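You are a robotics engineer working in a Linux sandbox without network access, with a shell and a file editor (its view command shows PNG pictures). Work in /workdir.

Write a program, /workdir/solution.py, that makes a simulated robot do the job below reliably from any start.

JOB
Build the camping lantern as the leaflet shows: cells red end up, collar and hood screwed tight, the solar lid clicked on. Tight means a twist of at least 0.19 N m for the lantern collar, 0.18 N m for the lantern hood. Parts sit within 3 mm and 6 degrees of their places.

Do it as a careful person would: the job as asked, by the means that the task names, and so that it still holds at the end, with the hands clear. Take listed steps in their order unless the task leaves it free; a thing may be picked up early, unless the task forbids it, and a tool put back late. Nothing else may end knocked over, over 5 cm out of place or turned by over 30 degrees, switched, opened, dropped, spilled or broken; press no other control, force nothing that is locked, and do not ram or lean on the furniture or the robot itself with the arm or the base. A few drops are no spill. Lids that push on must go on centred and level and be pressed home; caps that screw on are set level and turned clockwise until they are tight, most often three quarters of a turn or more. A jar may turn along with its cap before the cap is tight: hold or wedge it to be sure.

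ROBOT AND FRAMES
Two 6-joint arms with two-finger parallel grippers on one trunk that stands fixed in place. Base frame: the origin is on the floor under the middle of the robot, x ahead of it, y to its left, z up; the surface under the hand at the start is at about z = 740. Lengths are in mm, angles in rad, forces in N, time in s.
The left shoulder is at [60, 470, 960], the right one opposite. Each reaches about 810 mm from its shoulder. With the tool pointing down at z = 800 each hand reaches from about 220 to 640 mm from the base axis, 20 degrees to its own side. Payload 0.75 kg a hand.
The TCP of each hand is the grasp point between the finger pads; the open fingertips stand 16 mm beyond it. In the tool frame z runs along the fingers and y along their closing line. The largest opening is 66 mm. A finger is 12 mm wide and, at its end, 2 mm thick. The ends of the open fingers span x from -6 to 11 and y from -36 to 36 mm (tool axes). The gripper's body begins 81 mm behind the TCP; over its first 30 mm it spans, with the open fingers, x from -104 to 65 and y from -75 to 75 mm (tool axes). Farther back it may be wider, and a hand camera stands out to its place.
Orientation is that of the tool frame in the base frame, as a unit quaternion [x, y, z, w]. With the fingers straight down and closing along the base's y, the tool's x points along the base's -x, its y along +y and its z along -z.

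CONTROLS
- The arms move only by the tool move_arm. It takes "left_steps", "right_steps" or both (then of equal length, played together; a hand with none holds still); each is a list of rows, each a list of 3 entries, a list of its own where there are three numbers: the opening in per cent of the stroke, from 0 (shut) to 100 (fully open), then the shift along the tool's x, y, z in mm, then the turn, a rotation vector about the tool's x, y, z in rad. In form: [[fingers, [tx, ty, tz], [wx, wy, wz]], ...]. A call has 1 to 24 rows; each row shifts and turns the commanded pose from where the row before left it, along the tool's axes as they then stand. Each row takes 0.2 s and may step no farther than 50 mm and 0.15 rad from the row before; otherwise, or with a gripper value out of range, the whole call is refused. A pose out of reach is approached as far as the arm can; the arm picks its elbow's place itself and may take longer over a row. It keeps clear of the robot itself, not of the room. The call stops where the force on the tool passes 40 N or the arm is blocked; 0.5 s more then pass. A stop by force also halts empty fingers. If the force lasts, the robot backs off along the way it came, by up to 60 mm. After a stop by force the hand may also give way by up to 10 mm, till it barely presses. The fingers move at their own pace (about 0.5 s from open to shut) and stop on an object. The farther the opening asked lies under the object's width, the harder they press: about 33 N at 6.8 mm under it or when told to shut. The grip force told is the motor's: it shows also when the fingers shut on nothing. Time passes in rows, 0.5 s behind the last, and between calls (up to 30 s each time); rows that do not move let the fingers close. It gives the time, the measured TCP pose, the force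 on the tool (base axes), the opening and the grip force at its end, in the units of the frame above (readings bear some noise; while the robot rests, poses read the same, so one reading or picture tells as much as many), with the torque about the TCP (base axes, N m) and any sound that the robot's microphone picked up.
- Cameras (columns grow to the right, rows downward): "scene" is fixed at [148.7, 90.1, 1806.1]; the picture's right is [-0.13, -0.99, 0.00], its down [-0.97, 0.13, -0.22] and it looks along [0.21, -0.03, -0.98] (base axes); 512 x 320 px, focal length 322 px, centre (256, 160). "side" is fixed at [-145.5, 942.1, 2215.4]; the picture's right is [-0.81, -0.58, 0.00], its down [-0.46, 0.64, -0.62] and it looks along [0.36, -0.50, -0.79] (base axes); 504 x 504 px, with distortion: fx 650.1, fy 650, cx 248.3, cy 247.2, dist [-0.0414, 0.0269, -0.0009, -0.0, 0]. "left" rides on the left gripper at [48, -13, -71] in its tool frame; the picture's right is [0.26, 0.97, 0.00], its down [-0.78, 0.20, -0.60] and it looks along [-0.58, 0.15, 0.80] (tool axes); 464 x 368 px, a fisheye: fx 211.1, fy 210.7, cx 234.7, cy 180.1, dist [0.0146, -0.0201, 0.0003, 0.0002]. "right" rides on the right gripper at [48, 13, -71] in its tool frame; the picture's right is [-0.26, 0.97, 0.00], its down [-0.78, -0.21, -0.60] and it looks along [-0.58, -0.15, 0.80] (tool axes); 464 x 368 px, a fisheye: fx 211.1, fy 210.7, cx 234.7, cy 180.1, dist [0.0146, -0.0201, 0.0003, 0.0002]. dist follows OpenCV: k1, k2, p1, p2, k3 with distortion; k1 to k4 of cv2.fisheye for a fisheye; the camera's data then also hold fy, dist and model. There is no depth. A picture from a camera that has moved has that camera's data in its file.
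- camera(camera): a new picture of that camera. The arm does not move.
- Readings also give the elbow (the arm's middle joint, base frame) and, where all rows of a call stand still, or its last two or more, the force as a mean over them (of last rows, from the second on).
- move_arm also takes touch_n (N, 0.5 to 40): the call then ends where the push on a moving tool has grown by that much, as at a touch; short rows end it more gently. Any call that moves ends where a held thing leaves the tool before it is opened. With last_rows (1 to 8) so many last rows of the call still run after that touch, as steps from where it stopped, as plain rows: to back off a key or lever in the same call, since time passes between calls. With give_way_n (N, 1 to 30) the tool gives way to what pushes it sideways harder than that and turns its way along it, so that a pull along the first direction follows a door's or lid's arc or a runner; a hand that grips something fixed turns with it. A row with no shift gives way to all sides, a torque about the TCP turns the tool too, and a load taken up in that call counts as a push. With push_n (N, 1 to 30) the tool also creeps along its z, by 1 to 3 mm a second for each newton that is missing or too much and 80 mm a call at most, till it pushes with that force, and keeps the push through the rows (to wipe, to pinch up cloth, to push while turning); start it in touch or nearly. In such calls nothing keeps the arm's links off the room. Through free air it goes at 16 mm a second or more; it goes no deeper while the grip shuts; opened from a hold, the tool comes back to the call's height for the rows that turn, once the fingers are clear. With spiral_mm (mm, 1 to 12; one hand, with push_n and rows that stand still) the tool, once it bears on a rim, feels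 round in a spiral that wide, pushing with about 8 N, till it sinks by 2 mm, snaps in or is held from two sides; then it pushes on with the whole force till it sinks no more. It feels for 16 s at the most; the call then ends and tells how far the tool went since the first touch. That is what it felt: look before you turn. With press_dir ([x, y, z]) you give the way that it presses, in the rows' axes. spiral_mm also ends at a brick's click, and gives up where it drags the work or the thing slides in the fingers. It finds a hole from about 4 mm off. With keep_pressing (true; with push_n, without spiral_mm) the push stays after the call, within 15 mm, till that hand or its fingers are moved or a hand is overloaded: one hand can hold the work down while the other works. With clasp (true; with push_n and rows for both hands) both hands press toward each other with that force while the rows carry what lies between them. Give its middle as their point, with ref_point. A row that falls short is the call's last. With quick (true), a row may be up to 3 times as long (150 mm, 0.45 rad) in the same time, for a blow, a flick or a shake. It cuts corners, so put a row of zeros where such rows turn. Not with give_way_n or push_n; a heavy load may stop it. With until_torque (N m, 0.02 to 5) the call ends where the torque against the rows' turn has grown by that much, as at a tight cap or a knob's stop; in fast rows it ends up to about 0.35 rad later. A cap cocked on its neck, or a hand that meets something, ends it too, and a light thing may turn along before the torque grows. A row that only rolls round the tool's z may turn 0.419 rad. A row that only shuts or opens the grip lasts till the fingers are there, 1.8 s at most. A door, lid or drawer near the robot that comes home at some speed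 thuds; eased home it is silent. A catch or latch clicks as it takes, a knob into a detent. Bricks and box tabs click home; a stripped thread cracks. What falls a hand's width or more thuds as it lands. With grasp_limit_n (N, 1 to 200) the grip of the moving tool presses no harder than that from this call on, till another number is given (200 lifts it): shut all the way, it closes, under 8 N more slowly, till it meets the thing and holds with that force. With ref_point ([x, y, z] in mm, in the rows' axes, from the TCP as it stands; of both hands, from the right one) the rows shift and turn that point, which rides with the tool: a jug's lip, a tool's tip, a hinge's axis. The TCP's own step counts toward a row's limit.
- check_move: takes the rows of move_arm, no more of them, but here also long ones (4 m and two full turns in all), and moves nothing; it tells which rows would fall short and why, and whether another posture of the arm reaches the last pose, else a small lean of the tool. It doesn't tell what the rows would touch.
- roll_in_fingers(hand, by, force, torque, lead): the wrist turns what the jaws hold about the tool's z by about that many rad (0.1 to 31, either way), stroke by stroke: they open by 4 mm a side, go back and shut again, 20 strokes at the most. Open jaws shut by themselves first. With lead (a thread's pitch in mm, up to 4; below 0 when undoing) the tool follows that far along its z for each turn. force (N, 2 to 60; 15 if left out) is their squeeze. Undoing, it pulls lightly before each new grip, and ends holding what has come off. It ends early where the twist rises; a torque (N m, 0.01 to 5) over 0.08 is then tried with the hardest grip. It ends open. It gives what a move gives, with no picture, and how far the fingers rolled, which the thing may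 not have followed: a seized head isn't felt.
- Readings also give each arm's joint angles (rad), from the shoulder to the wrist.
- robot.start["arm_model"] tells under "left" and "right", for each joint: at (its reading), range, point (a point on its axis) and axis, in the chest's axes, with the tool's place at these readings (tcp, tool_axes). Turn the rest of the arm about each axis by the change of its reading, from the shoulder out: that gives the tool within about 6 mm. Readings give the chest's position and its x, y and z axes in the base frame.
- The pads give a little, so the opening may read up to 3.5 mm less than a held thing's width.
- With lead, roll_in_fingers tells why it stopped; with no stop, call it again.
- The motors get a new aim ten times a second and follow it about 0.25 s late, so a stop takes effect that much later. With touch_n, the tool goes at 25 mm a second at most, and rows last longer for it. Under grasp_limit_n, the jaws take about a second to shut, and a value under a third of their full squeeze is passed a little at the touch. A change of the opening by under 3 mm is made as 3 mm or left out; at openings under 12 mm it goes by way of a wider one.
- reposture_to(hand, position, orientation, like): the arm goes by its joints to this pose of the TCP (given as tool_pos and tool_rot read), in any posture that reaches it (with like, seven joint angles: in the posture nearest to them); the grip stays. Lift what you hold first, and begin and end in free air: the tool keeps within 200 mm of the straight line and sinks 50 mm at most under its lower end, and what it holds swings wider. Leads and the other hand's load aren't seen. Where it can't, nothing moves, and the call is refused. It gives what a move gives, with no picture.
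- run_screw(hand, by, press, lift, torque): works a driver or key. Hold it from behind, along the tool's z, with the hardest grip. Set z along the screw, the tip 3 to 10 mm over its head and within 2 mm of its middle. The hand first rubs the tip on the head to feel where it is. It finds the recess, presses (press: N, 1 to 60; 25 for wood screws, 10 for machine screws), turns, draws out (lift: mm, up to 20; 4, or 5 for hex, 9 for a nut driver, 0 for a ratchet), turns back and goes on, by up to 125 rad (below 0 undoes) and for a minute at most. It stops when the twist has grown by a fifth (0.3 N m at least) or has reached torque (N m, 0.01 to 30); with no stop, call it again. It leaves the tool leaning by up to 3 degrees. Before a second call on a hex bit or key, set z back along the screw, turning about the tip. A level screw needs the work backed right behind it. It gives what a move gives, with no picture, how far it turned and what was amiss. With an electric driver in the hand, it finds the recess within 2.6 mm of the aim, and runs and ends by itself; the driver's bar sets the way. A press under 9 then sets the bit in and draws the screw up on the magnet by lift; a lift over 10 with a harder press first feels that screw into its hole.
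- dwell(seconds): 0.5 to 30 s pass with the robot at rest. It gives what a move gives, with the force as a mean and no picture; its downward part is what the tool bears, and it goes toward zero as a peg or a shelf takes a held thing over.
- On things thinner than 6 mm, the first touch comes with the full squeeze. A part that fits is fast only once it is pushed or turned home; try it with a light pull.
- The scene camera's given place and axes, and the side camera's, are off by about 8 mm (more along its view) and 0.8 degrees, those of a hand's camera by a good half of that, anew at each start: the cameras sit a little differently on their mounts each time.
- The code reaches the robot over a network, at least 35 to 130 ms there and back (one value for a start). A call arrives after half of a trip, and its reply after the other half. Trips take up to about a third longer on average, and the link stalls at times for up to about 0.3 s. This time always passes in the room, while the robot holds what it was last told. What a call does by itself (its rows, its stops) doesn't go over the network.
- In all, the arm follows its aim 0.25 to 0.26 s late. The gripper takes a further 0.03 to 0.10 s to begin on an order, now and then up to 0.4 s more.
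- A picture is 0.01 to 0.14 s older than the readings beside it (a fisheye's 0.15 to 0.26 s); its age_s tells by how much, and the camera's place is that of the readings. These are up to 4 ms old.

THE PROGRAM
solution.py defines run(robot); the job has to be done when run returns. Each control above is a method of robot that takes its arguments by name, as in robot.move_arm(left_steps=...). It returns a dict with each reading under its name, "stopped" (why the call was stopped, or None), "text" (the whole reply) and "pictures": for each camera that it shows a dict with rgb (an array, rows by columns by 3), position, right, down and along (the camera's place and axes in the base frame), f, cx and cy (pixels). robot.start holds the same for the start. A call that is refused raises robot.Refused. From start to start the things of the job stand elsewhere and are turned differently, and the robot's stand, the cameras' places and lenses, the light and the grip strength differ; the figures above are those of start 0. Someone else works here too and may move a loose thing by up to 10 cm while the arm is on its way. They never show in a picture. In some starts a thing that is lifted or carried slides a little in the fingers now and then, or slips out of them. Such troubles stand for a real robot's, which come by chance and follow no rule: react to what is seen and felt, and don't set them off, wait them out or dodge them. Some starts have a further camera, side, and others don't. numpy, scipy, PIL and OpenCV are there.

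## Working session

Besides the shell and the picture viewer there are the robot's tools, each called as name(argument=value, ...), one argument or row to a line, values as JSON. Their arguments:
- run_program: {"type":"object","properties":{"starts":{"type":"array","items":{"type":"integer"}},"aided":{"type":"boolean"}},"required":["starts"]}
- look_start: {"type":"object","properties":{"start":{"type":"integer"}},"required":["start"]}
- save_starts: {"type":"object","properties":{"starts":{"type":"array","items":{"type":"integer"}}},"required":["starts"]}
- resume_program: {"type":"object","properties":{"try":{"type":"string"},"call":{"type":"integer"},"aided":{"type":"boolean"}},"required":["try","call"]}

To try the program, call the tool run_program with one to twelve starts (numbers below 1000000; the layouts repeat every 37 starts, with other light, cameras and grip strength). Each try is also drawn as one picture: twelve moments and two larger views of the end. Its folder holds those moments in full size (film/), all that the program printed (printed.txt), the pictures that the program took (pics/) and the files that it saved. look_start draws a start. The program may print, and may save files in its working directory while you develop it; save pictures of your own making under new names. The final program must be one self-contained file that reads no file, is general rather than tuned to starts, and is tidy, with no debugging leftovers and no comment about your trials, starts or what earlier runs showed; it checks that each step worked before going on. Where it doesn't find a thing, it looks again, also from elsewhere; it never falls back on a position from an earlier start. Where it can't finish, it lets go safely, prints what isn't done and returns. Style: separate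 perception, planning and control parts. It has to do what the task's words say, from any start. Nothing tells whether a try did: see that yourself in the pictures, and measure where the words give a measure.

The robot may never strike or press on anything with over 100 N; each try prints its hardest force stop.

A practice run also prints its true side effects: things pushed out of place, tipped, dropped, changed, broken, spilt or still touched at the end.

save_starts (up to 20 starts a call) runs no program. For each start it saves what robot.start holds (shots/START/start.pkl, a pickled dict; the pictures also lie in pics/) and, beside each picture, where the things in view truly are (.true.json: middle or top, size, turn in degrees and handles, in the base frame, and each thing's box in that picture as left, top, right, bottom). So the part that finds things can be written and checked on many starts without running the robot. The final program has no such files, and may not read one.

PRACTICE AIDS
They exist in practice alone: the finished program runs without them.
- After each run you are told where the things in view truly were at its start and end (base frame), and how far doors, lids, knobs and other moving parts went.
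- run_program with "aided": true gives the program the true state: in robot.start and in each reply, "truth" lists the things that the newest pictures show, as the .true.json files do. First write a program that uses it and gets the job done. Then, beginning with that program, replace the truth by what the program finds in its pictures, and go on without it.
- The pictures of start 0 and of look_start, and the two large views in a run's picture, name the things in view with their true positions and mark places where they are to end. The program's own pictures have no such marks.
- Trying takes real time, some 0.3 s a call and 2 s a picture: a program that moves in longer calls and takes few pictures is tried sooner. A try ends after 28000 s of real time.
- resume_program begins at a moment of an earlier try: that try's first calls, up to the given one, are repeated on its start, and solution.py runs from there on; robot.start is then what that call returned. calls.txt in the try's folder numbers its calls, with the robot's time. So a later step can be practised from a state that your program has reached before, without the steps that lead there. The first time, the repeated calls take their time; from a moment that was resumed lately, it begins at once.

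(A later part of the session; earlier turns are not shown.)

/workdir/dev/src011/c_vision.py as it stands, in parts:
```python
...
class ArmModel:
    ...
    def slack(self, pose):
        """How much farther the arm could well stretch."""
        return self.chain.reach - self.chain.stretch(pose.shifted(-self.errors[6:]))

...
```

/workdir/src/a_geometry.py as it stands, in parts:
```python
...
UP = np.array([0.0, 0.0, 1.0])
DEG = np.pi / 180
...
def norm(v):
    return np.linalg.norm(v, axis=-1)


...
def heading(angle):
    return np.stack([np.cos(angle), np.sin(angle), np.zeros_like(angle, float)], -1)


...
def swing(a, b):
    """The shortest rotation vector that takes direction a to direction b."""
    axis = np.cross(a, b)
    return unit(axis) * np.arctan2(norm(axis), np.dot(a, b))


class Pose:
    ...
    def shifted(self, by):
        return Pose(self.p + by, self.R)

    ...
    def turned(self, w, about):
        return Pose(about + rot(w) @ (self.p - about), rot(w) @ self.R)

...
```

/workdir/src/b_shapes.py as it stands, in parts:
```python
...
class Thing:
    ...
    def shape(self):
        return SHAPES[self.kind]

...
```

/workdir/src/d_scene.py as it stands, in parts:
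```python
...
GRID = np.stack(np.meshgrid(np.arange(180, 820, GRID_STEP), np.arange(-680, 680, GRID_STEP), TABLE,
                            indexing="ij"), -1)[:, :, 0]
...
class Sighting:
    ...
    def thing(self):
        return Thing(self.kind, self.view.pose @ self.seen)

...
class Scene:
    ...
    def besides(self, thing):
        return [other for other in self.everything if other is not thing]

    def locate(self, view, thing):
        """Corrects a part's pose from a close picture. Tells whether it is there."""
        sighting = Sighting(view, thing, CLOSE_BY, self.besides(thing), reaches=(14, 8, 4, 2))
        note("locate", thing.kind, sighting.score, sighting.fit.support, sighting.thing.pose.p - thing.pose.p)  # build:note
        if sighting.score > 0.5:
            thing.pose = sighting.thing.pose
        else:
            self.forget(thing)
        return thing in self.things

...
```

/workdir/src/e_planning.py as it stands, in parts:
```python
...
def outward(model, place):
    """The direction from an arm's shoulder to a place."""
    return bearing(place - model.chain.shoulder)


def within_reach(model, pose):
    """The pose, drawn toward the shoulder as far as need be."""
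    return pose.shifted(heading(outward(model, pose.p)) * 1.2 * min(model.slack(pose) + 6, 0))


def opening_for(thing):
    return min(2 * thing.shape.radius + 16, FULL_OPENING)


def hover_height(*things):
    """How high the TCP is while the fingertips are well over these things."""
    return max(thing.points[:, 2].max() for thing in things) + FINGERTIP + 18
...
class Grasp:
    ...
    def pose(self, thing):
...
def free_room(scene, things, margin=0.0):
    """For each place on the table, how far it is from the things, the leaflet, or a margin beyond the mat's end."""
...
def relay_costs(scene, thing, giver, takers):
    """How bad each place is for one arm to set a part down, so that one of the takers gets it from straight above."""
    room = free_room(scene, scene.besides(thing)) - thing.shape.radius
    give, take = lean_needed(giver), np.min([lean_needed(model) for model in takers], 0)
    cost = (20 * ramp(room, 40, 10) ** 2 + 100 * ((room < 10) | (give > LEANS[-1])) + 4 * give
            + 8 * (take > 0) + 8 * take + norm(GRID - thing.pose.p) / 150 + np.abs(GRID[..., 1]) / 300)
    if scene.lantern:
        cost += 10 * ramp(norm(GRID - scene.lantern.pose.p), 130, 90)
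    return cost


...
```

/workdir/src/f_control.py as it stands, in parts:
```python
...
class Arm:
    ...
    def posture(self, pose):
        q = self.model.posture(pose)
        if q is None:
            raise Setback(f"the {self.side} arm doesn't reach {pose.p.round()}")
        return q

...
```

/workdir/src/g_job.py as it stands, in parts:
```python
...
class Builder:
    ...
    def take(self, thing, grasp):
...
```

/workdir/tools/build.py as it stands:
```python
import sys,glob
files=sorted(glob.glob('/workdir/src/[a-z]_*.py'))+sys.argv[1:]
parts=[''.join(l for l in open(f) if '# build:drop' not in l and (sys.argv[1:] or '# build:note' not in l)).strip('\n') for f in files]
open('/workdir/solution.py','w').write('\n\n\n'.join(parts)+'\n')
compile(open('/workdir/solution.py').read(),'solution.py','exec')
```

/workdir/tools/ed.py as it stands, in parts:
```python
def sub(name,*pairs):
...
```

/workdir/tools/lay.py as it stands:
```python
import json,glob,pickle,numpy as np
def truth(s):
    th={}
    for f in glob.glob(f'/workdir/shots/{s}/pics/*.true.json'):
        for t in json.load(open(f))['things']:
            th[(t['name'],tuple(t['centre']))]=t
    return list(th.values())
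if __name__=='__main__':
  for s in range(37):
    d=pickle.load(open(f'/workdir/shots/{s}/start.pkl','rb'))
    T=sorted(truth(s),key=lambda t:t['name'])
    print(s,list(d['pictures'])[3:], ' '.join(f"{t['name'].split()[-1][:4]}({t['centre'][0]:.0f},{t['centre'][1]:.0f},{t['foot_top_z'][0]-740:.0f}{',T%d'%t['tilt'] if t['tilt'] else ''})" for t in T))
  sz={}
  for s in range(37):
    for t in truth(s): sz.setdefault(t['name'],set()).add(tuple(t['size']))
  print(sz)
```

View /workdir/pics/g1.png

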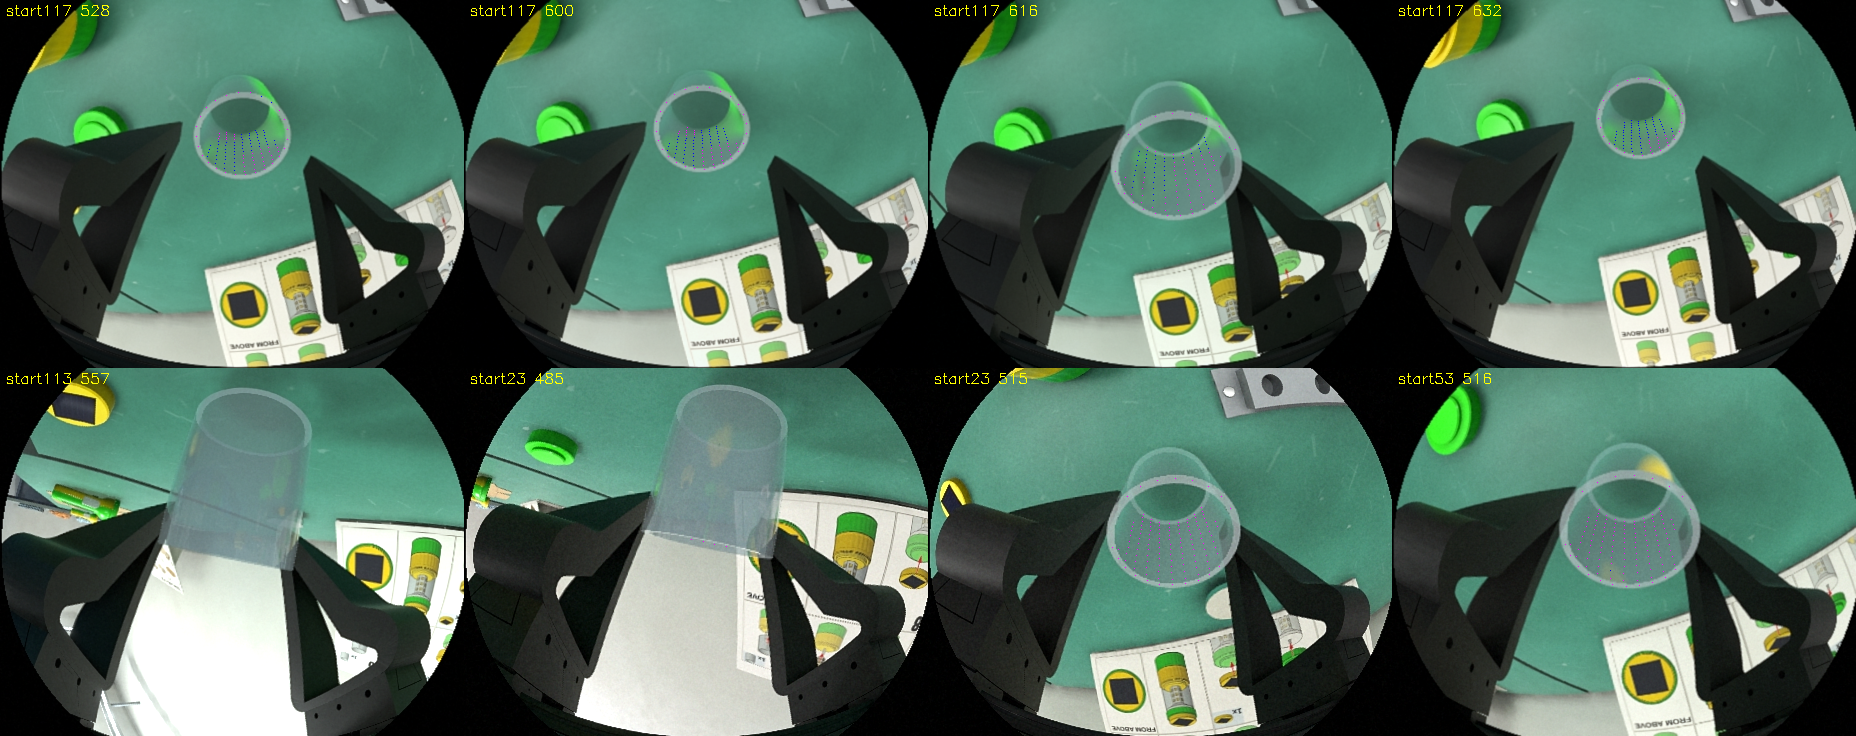

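```bash
cd /workdir && grep -v "  go\|  bear" runs/013_start34/notes.txt | grep -i "tower\|SETBACK\|SOUND\|inhand" | cut -c1-200 | sed -n '1p;12,60p'; grep -v "  go\|  bear" runs/013_start34/notes.txt | grep "TAKE tower" | tail -5; python3 tools/lay.py 34 | head -30
```

```text
108 things foot[ 463. -148.  740.] globe[420. -13. 740.] collar[602.  57. 740.] tower[605. 146. 740.] cone[ 586. -117.  740.] cell[484.  99. 745.] cell[476. 316. 741.] cell[599. -12. 741.] hood[ 559. 
263 inhand 0.92 48 [-0.02  0.01  0.26  0.    0.46 -0.15] [17.21 -0.36 40.62]
288 inhand 0.95 38 [-0.39 -0.05 -0.38 -0.62  0.43  0.19] [ 1.05 -0.09 43.27]
291 inhand 0.8 40 [ 0.22 -0.02 -0.16 -0.27  0.26  0.2 ] [ 1.27 -0.12 43.11]
330 inhand 0.68 41 [-0.5   0.15 -0.49  0.65  0.19 -0.18] [ 1.72  0.09 41.43]
333 inhand 0.9 39 [-0.08  0.06  0.55 -0.46  0.11  0.25] [ 1.65  0.16 41.98]
366 inhand 0.95 42 [-0.03  0.2  -0.87 -0.06  0.19  2.03] [16.43  0.19 40.22]
369 inhand 0.86 43 [ 0.06 -0.02 -0.05 -0.    0.3   0.15] [16.49  0.17 40.17]
392 inhand 0.94 36 [-0.52 -0.2   0.1  -0.04 -0.04  0.01] [ 1.86 -0.21 41.19]
395 inhand 0.81 36 [-0.1  -0.09  0.56 -0.05  0.41  0.02] [ 1.76 -0.3  41.76]
440 inhand 0.76 123 [-1.04  0.11  0.97 -0.01 -1.91  0.6 ] [20.12  0.06 28.81]
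443 inhand 0.75 121 [ 0.93  0.43 -1.48 -0.01  0.19  0.94] [21.06  0.49 27.33]
473 inhand 0.79 122 [-1.12 -0.11  0.18  0.03 -1.34 -1.23] [12.26 -0.16 33.51]
476 inhand 0.8 123 [ 0.   -0.03  0.18  0.    0.06 -0.02] [12.27 -0.18 33.69]
503 inhand 0.84 116 [-0.04 -0.01 -0.65  0.3  -0.56  0.27] [ 0.34 -0.03 33.59]
507 inhand 0.87 112 [ 0.9   0.03 -0.28 -0.    0.11  0.01] [ 1.24 -0.   33.31]
601 TAKE tower left [604.9  146.   739.92] [-0. -0.  1.] 313.22 20.0 22.07
604 locate tower 1.0 1.0 [-0.36  0.6   0.86]
612 gap tower 19.2 [-1.31  0.16 -1.01]
615 inhand 0.92 48 [ 0.46 -0.21  0.1   0.1   0.35 -0.64] [12.69 -0.18 31.15]
615 SET tower [400.  60. 740.] [-0.  0.  1.] [ 0.24 -0.25 -0.94]
618 inhand 1.0 48 [ 0.11 -0.03  0.01  0.1   0.22  0.06] [12.8  -0.21 31.16]
627 TAKE tower left [401.49  58.53 740.  ] [-0.  0.  1.] 298.23 0.0 18.5
630 locate tower 0.95 0.95 [0.33 0.04 1.03]
639 gap tower 17.3 [ 0.82 -0.15 -0.64]
642 inhand 0.87 39 [-0.73 -0.08 -0.9   0.1   0.17 -1.19] [ 2.27 -0.11 31.45]
642 SET tower [400.  60. 740.] [-0.  0.  1.] [ 0.01 -0.01 -1.  ]
645 inhand 0.87 39 [ 0.04 -0.04 -0.15 -0.01 -0.08 -0.51] [ 2.31 -0.15 31.3 ]
654 TAKE tower left [400.04  59.36 740.  ] [-0.  0.  1.] 299.52 0.0 18.49
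657 locate tower 0.97 0.97 [ 0.7  -0.61  0.96]
667 gap tower 17.3 [-0.07 -0.27 -0.12]
670 inhand 0.87 38 [ 0.47 -0.04 -1.36  0.04  0.23 -2.42] [ 2.41 -0.01 31.52]
670 SET tower [400.  60. 740.] [-0.  0.  1.] [ 0. -0. -1.]
673 inhand 0.89 38 [ 0.13 -0.03 -0.19 -0.02 -0.03 -0.44] [ 2.54 -0.04 31.33]
683 TAKE tower left [401.31  58.53 740.  ] [-0.  0.  1.] 300.04 0.0 18.5
686 locate tower 0.97 0.97 [ 0.64 -0.12  1.17]
693 gap tower 17.4 [ 1.12  0.19 -0.57]
696 inhand 0.92 36 [-0.23 -0.04 -0.46  0.05  0.06 -1.11] [ 3.02 -0.01 31.96]
696 SET tower [400.  60. 740.] [-0.  0.  1.] [ 0. -0. -1.]
699 inhand 0.92 36 [ 0.04 -0.05 -0.15 -0.02 -0.12 -0.55] [ 3.06 -0.06 31.82]
709 TAKE tower left [400.48  58.57 740.  ] [-0.  0.  1.] 299.93 0.0 18.49
712 locate tower 1.0 1.0 [ 0.48 -0.36  0.96]
725 gap tower 17.4 [ 0.75  0.22 -0.16]
728 inhand 0.94 36 [-0.   -0.12 -0.55  0.18  0.16 -0.36] [ 2.92 -0.11 32.28]
728 SET tower [400.  60. 740.] [-0.  0.  1.] [ 0.01 -0.01 -1.  ]
731 inhand 0.89 37 [ 0.09 -0.02 -0.19  0.   -0.05 -0.34] [ 3.01 -0.14 32.09]
741 TAKE tower left [399.28  60.79 740.  ] [-0.  0.  1.] 299.95 0.0 18.59
744 locate tower 1.0 1.0 [ 0.74 -0.33  1.  ]
755 gap tower 17.4 [0.61 0.34 0.22]
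758 inhand 0.92 37 [ 0.28 -0.05 -1.45  0.05  0.22 -0.99] [ 2.99 -0.04 31.77]
1163 TAKE tower left [400.07  60.15 740.  ] [-0.  0.  1.] -53.87 0.0 18.58
1191 TAKE tower left [400.89  58.76 740.  ] [-0.  0.  1.] -53.91 0.0 18.58
1219 TAKE tower left [400.34  59.16 740.  ] [-0.  0.  1.] -52.99 0.0 18.58
1247 TAKE tower right [399.55  60.68 740.  ] [-0.  0.  1.] 7.15 32.0 17.79
1281 TAKE tower right [ 533.67 -158.96  740.  ] [-0.  0.  1.] 37.67 0.0 0.13
0 ['side'] towe(297,344,0) cell(396,352,4) cell(602,178,0) cell(569,252,0) coll(458,212,0) foot(426,98,0) glob(372,-134,0) hood(485,-124,0) cone(633,-249,0) lid(382,-266,0)
1 ['side'] towe(586,91,0) cell(289,288,0) cell(567,276,0) cell(383,230,4) coll(314,205,0) foot(500,-6,0) glob(447,140,0) hood(409,-126,0) cone(406,-217,0) lid(333,37,0)
2 ['side'] towe(484,173,0) cell(476,419,0) cell(492,346,0) cell(569,-88,0) coll(595,91,0) foot(443,63,0) glob(383,-116,0) hood(494,-15,0) cone(649,-260,0) lid(368,-209,0)
3 ['side'] towe(438,137,0) cell(360,183,0) cell(436,181,0) cell(496,114,0) coll(517,180,0) foot(500,390,0) glob(461,21,0) hood(497,-267,0) cone(553,-108,0) lid(613,51,0)
4 ['side'] towe(335,196,0) cell(497,214,0) cell(499,16,0) cell(512,-18,0) coll(502,-184,0) foot(410,-19,0) glob(409,-137,0) hood(593,-195,0) leaf(782,-171,0) cone(489,-358,0) lid(371,-306,0)
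5 ['side'] towe(464,163,0) cell(294,346,0) cell(440,277,0) cell(535,164,0) coll(508,296,0) foot(382,-12,0) glob(496,-42,0) hood(401,-204,0) cone(386,-93,0) lid(503,-149,0)
6 ['side'] towe(467,393,0) cell(619,351,0) cell(383,251,0) cell(335,342,0) coll(354,171,0) foot(497,117,0) glob(584,47,0) hood(448,-34,0) cone(565,-137,0) plug(551,596,-1,T90) lid(478,-160,0)
7 ['side'] towe(569,255,0) cell(307,411,0) cell(383,325,4) cell(456,226,0) coll(465,368,0) foot(377,99,0) glob(364,-147,0) hood(503,167,0) leaf(740,194,0) cone(431,-46,0) plug(501,646,-1,T90) lid(526,47,0)
8 ['side'] towe(355,44,0) cell(368,314,0) cell(433,325,4) cell(557,-35,0) coll(454,-21,0) foot(547,-109,0) glob(546,261,0) hood(390,-136,0) cone(352,-38,0) lid(544,46,0)
9 ['side'] towe(523,10,0) cell(435,353,0) cell(395,-15,0) cell(463,-41,0) coll(391,-79,0) foot(316,93,0) glob(299,-41,0) hood(543,-213,0) leaf(729,25,0) cone(445,-176,0) lid(384,-296,0)
10 ['side'] towe(499,265,0) cell(550,351,0) cell(556,289,0) cell(551,169,0) coll(565,-4,0) foot(463,91,0) glob(446,-42,0) hood(350,-93,0) cone(488,-177,0) lid(605,-164,0)
11 ['side'] towe(467,109,0) cell(548,270,0) cell(383,275,4) cell(540,115,0) coll(507,190,0) foot(286,219,0) glob(551,8,0) hood(372,-63,0) cone(325,-222,0) lid(320,72,0)
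12 ['side'] towe(411,469,0) cell(460,366,0) cell(299,383,0) cell(354,71,0) coll(427,162,0) foot(363,-190,0) glob(440,-104,0) hood(434,-18,0) leaf(645,83,0) cone(317,-39,0) lid(497,-208,0)
13 ['side'] towe(505,-15,0) cell(296,70,0) cell(355,-26,0) cell(422,-135,0) coll(535,-253,0) foot(474,86,0) glob(496,-145,0) hood(297,-332,0) leaf(728,-276,0) cone(481,-414,0) plug(501,296,-1,T90) lid(325,-516,0)
14 ['side'] towe(287,293,0) cell(443,230,0) cell(475,99,0) cell(512,19,0) coll(448,-170,0) foot(476,-42,0) glob(432,-325,0) hood(386,-39,0) cone(636,-278,0) lid(310,-167,0)
15 ['side'] towe(565,134,0) cell(473,349,0) cell(524,231,0) cell(468,172,0) coll(476,66,0) foot(363,83,0) glob(543,-73,0) hood(459,-155,0) leaf(724,89,0) cone(320,-223,0) lid(315,-86,0)
16 ['side'] towe(443,245,0) cell(477,373,0) cell(445,413,0) cell(532,106,0) coll(417,104,0) foot(645,-200,0) glob(475,-104,0) hood(304,-38,0) leaf(704,99,0) cone(482,-261,0) lid(374,-177,0)
17 ['side'] towe(449,374,0) cell(404,455,0) cell(515,144,0) cell(474,128,0) coll(543,218,0) foot(402,57,0) glob(510,-140,0) hood(504,31,0) leaf(732,66,0) cone(376,-43,0) lid(339,-172,0)
18 ['side'] towe(388,63,0) cell(386,282,0) cell(335,111,0) cell(477,71,0) coll(316,-88,0) foot(307,31,0) glob(440,-128,0) hood(553,-167,0) cone(527,-9,0) lid(311,-321,0)
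19 ['side'] towe(344,-50,0) cell(297,186,0) cell(355,155,0) cell(384,38,0) coll(565,110,0) foot(536,-9,0) glob(626,-250,0) hood(489,-122,0) leaf(724,24,0) cone(314,-233,0) plug(501,496,-1,T90) lid(321,-365,0)
20 ['side'] towe(379,93,0) cell(571,401,0) cell(460,290,0) cell(483,97,0) coll(506,168,0) foot(360,288,0) glob(560,309,0) hood(418,-180,0) cone(554,-143,0) plug(551,646,-1,T90) lid(591,76,0)
21 ['side'] towe(377,-15,0) cell(422,316,0) cell(510,241,0) cell(356,104,0) coll(334,-89,0) foot(464,-104,0) glob(504,38,0) hood(562,-63,0) leaf(721,-102,0) cone(387,-186,0) lid(476,-361,0)
22 ['side'] towe(487,42,0) cell(300,180,0) cell(428,82,0) cell(363,24,0) coll(395,-165,0) foot(484,-148,0) glob(479,-274,0) hood(480,-37,0) leaf(713,63,0) cone(310,-172,0) plug(501,496,-1,T90) lid(334,-331,0)
23 ['side'] towe(545,288,0) cell(473,384,0) cell(483,275,4) cell(528,155,0) coll(509,33,0) foot(417,65,0) glob(620,-8,0) hood(589,-185,0) cone(665,168,0) plug(601,596,-1,T90) lid(453,-62,0)
24 ['side'] towe(454,160,0) cell(263,143,0) cell(306,-34,0) cell(387,-56,0) coll(430,-346,0) foot(454,0,0) glob(426,-465,0) hood(477,-163,0) leaf(689,-128,0) cone(330,-153,0) plug(451,346,-1,T90) lid(307,-425,0)
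25 ['side'] towe(570,163,0) cell(332,208,0) cell(383,275,4) cell(403,50,0) coll(503,112,0) foot(472,200,0) glob(383,-122,0) hood(339,129,0) cone(456,-256,0) lid(453,-15,0)
26 ['side'] towe(505,214,0) cell(599,227,0) cell(433,125,4) cell(423,8,0) coll(493,-112,0) foot(613,97,0) glob(439,-409,0) hood(490,-199,0) cone(360,-198,0) lid(394,-304,0)
27 ['side'] towe(432,228,0) cell(486,277,0) cell(516,204,0) cell(587,114,0) coll(420,128,0) foot(311,-111,0) glob(529,52,0) hood(514,-80,0) cone(356,9,0) lid(349,-234,0)
28 ['side'] towe(345,206,0) cell(290,416,0) cell(292,227,0) cell(383,280,4) coll(489,269,0) foot(436,-84,0) glob(563,88,0) hood(644,-219,0) leaf(716,69,0) cone(442,44,0) lid(396,-218,0)
29 ['side'] towe(511,54,0) cell(407,388,0) cell(383,275,4) cell(311,165,0) coll(334,-6,0) foot(444,30,0) glob(416,-172,0) hood(313,87,0) cone(569,-218,0) lid(335,-260,0)
```

```bash
cd /workdir
cat tools/plan2.py tools/mkscene.py; grep "SET foot\|things" runs/013_start34/notes.txt; ls runs/013_start34 | head
```

```text
from data import *
from g_job import ORDER
for run in sys.argv[1:]:
    sc,M=pickle.load(open(f'/workdir/runs/{run}/scene.pkl','rb'));t0=time.time()
    site=choose_site(sc,M,sc.loose('foot')[0]);txt=[]
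    for kind in ORDER:
        B=[m for m in M if can_build(m,site,kind)];s=kind[:3]+':'
        for hop in range(5):
            thing=min(sc.loose(kind),key=lambda t:norm(t.middle-site)+1000*(not t.upright))
            g=choose_grasp(sc,M,B,thing)
            if g is None: s+='NOGRASP';break
            sc.things.remove(thing);now=g.pose(thing);held=thing.within(now.inv());slant=norm(swing(held.pose.axis,-UP))
            s+='LR'[M.index(g.model)]+('%d'%round(g.lean/DEG) if g.lean else '')
            if g.model in B and slant<3.5*DEG:
                if g.cost>4: s+='(c%.0f)'%g.cost
                if kind=='foot':
                    if next(placings(g.model,held,now,[site],Obstacles(sc,sc.everything)),None) is None: s+='NOSITE'
                    sc.lantern=Lantern(Pose(site))
                else: sc.lantern.parts.append(Thing(kind,Pose(UP*SEAT[kind])))
                break
            p=next(placings(g.model,held,now,relay_places(sc,thing,g.model,B,slant),Obstacles(sc,sc.everything)),None)
            if p is None: s+='NOPLACE';break
            sc.add(held.within(p));s+='>%d,%d>'%tuple(sc.things[-1].pose.p[:2])
        txt.append(s)
    print(run[9:],site[:2],*txt,'%.0fs'%(time.time()-t0))
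from data import *
for run in sys.argv[1:]: pickle.dump(scene_of(run),open(f'/workdir/runs/{run}/scene.pkl','wb'))
108 things foot[ 463. -148.  740.] globe[420. -13. 740.] collar[602.  57. 740.] tower[605. 146. 740.] cone[ 586. -117.  740.] cell[484.  99. 745.] cell[476. 316. 741.] cell[599. -12. 741.] hood[ 559. -245.  740.] lid[ 596. -374.  740.]
123 SET foot [ 408. -120.  740.] [-0. -0.  1.] [-0. -0. -1.]
calls.txt
film
film.png
log.pkl
notes.txt
pics
printed.txt
snap.pkl
solution.py
```

```bash
cd /workdir && cat tools/map1.py; cat tools/ed.py
```

```text
from data import *
ims=[]
for run in sys.argv[1:]:
    sc,M=pickle.load(open(f'/workdir/runs/{run}/scene.pkl','rb'))
    site=choose_site(sc,M,sc.loose('foot')[0])
    room=free_room(sc,sc.things)
    im=np.dstack([sc.bare*80,np.clip(room*4,0,255),(np.min([spare_reach(m,GRID,120) for m in M],0)>15)*120+(np.min([spare_reach(m,GRID,205) for m in M],0)>8)*100]).astype(np.uint8)
    i,j=np.unravel_index(norm(GRID-site).argmin(),GRID.shape[:2]);cv2.circle(im,(int(j),int(i)),7,(255,255,255),1)
    im=cv2.resize(im[:130,30:-30][::-1,::-1],None,fx=1.5,fy=1.5);cv2.putText(im,run[4:],(0,12),0,.45,(255,255,255));ims.append(im)
    print(run,site,[round(float(spare_reach(m,site,205))) for m in M],[m.errors[6:].round() for m in M],M[0].chain.reach)
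cv2.imwrite('/workdir/pics/m.png',np.vstack([np.hstack(ims[i:i+3]) for i in range(0,len(ims)-2,3)]))
def sub(name,*pairs):
    import glob
    p=glob.glob(f'/workdir/src/{name}_*.py')[0] if len(name)==1 else name
    s=open(p).read()
    for a,b in zip(pairs[::2],pairs[1::2]):
        if isinstance(a,tuple):
            i=s.index(a[0]);j=s.index(a[1],i) if a[1] else len(s);s=s[:i]+b+s[j:]
        else:
            assert s.count(a)==1,(s.count(a),a);s=s.replace(a,b)
    open(p,'w').write(s)
```

```bash
cd /workdir/tools && cat > e1.py <<'E'
from ed import sub
sub('e',('def within_reach','def opening_for'),'''def within_reach(model, pose):
    """The pose, drawn toward the shoulder and with its lean taken back as far as need be."""
    for share in np.linspace(0, 1, 13):
        near = pose.turned(swing(pose.axis, -UP) * share, pose.p)
        near = near.shifted(heading(outward(model, near.p)) * 1.2 * min(model.slack(near) + 6, 0))
        if model.posture(near) is not None:
            break
    return near


''',
'''            + 8 * (take > 0) + 8 * take + norm(GRID - thing.pose.p) / 150 + np.abs(GRID[..., 1]) / 300)
''','''            + 8 * (take > 0) + 8 * take + way / 150 + np.abs(GRID[..., 1]) / 300)
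    cost += 20 * (take > max(take.flat[way.argmin()] - 10 * DEG, 0))  # no real step toward the takers
''',
'''    room = free_room(scene, scene.besides(thing)) - thing.shape.radius
    give''','''    room, way = free_room(scene, scene.besides(thing)) - thing.shape.radius, norm(GRID - thing.pose.p)
    give''')
sub('d','''        if sighting.score > 0.5:
            thing.pose''','''        if sighting.score > 0.5 or sighting.fit.support > 0.85:
            thing.pose''')
E
PYTHONPATH=. python3 e1.py; nproc; ls -d ../runs/013* | xargs -n1 basename | xargs -P 6 -n 2 python3 mkscene.py; ls ../runs/*/scene.pkl | cut -d/ -f3 | xargs -P 6 -n 2 python3 plan2.py; python3 map1.py $(ls -d ../runs/013* | xargs -n1 basename) >/dev/null
```

```text
2
17 [308.  20.] foo:L cel:L cel:L cel:L col:L tow:L glo:R con:R hoo:L20>460,56>L lid:R 5s
61 [260.  40.] foo:L16>424,28>L cel:R(c4) cel:L cel:R col:R tow:L glo:R con:R hoo:R lid:R 5s
0 [296.  24.] foo:L cel:L16>548,168>L cel:L cel:L col:L tow:L glo:R con:R12>592,-248>R hoo:R lid:R 8s
4 [344.   0.] foo:R cel:L20>500,100>R20>464,-60>R cel:L cel:L col:R tow:L glo:R con:R hoo:R8>560,-184>R lid:R 11s
70 [ 516. -268.] foo:R cel:R cel:L12>336,-20>R cel:L>304,-8>R col:R tow:R glo:R con:R hoo:R lid:R 10s
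26 [356. -72.] foo:L28>368,-44>R cel:R12>564,-196>L>340,32>R cel:R cel:L8>340,32>R col:R tow:L40>488,-88>R glo:R con:R hoo:R lid:R 17s
31 [352.  60.] foo:L cel:L cel:L cel:L39>368,304>L col:L36>484,80>L tow:L glo:R36>484,80>L con:L40>484,80>L hoo:L36>484,80>L lid:R36>464,60>L 20s
23 [408. 116.] foo:L cel:L cel:L cel:L col:L16>536,144>L tow:L glo:L52>536,144>L con:L32>572,204>L hoo:R12>416,16>L lid:L28>536,143>L 16s
16 [312.  68.] foo:R20>392,0>L cel:L8>511,112>L cel:L cel:L col:L tow:L glo:R20>444,39>L con:R20>444,40>L hoo:L lid:R20>440,40>L 17s
49 [312. 144.] foo:R28>328,140>L cel:L cel:L cel:L col:L tow:L glo:L40>424,76>L con:L hoo:R8>388,-4>L lid:R>388,-4>L 17s
28 [300. -24.] foo:R cel:L cel:L cel:L col:L(c9) tow:L glo:L20>508,108>L con:L hoo:R20>544,-220>R lid:R 11s
116 [296. -24.] foo:R cel:L cel:L cel:L col:L tow:L glo:R12>468,-60>R con:R hoo:R lid:R 5s
101 [308. 260.] foo:L20>436,40>L cel:L cel:L cel:L20>528,136>L col:L tow:L glo:L16>512,116>L con:L hoo:R8>392,0>L lid:R>316,-44>L 19s
103 [420. 128.] foo:L(c4) cel:L cel:L cel:L col:L tow:L16>392,0>L glo:R>364,-20>L con:R>388,-4>L hoo:L lid:R>328,-40>L 16s
104 [308. -16.] foo:L cel:R cel:L cel:L col:R tow:L glo:R con:R hoo:R lid:R 2s
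117 [344.   0.] foo:L cel:L cel:L cel:L col:L tow:L glo:L36>488,88>L con:R12>568,-196>R hoo:R lid:R 8s
102 [300.  24.] foo:R cel:L cel:L cel:L col:L tow:L glo:L20>508,108>L con:L hoo:R20>540,-220>R lid:R 8s
23 [408. 116.] foo:L cel:L cel:L cel:L col:L16>536,144>L tow:L glo:L52>536,144>L con:L32>572,208>L hoo:R12>416,16>L lid:L28>536,144>L 15s
113 [360.  72.] foo:L cel:R40>492,88>L cel:L cel:L col:L28>496,92>L tow:L glo:L32>492,88>L con:R40>472,72>L hoo:L24>492,88>L lid:R40>472,68>L 20s
41 [344.   0.] foo:R cel:L20>500,96>R20>464,-60>R cel:L cel:L col:R tow:L glo:R con:R hoo:R8>560,-188>R lid:R 9s
34 [ 408. -120.] foo:R cel:R44>532,-168>R cel:L>400,60>R20>532,-168>R cel:L>400,60>R20>532,-168>R col:L36>516,0>R20>460,-240>R tow:L20>400,60>R16>528,-172>R glo:R con:R20>536,-152>R hoo:R lid:R 32s
114 [364.  76.] foo:L cel:L cel:L cel:L col:L tow:L glo:L12>496,92>L con:R44>476,72>L hoo:R44>476,72>L lid:L40>496,92>L 9s
53 [312.  68.] foo:R20>392,0>L cel:L8>508,108>L cel:L cel:L col:L tow:L glo:R20>444,40>L con:R20>444,40>L hoo:L lid:R20>440,40>L 8s
34 [ 408. -120.] foo:R cel:R44>532,-168>R cel:L>400,60>R20>532,-168>R cel:L>400,60>R20>532,-168>R col:L36>516,0>R20>460,-240>R tow:L20>400,60>R20>528,-172>R glo:R con:R20>536,-152>R hoo:R lid:R 17s
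```

View /workdir/pics/m.png

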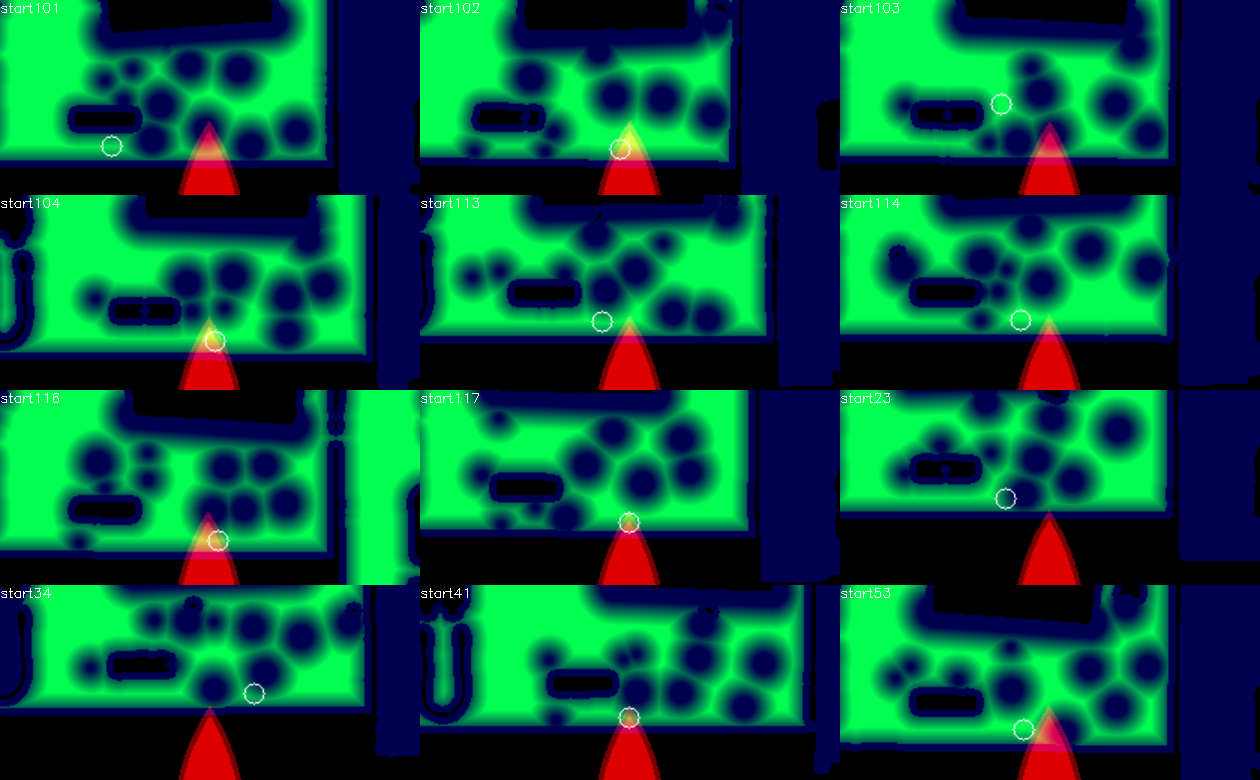

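```bash
cd /workdir && python3 tools/build.py dev/rec.py
```

```text
(no output)
```

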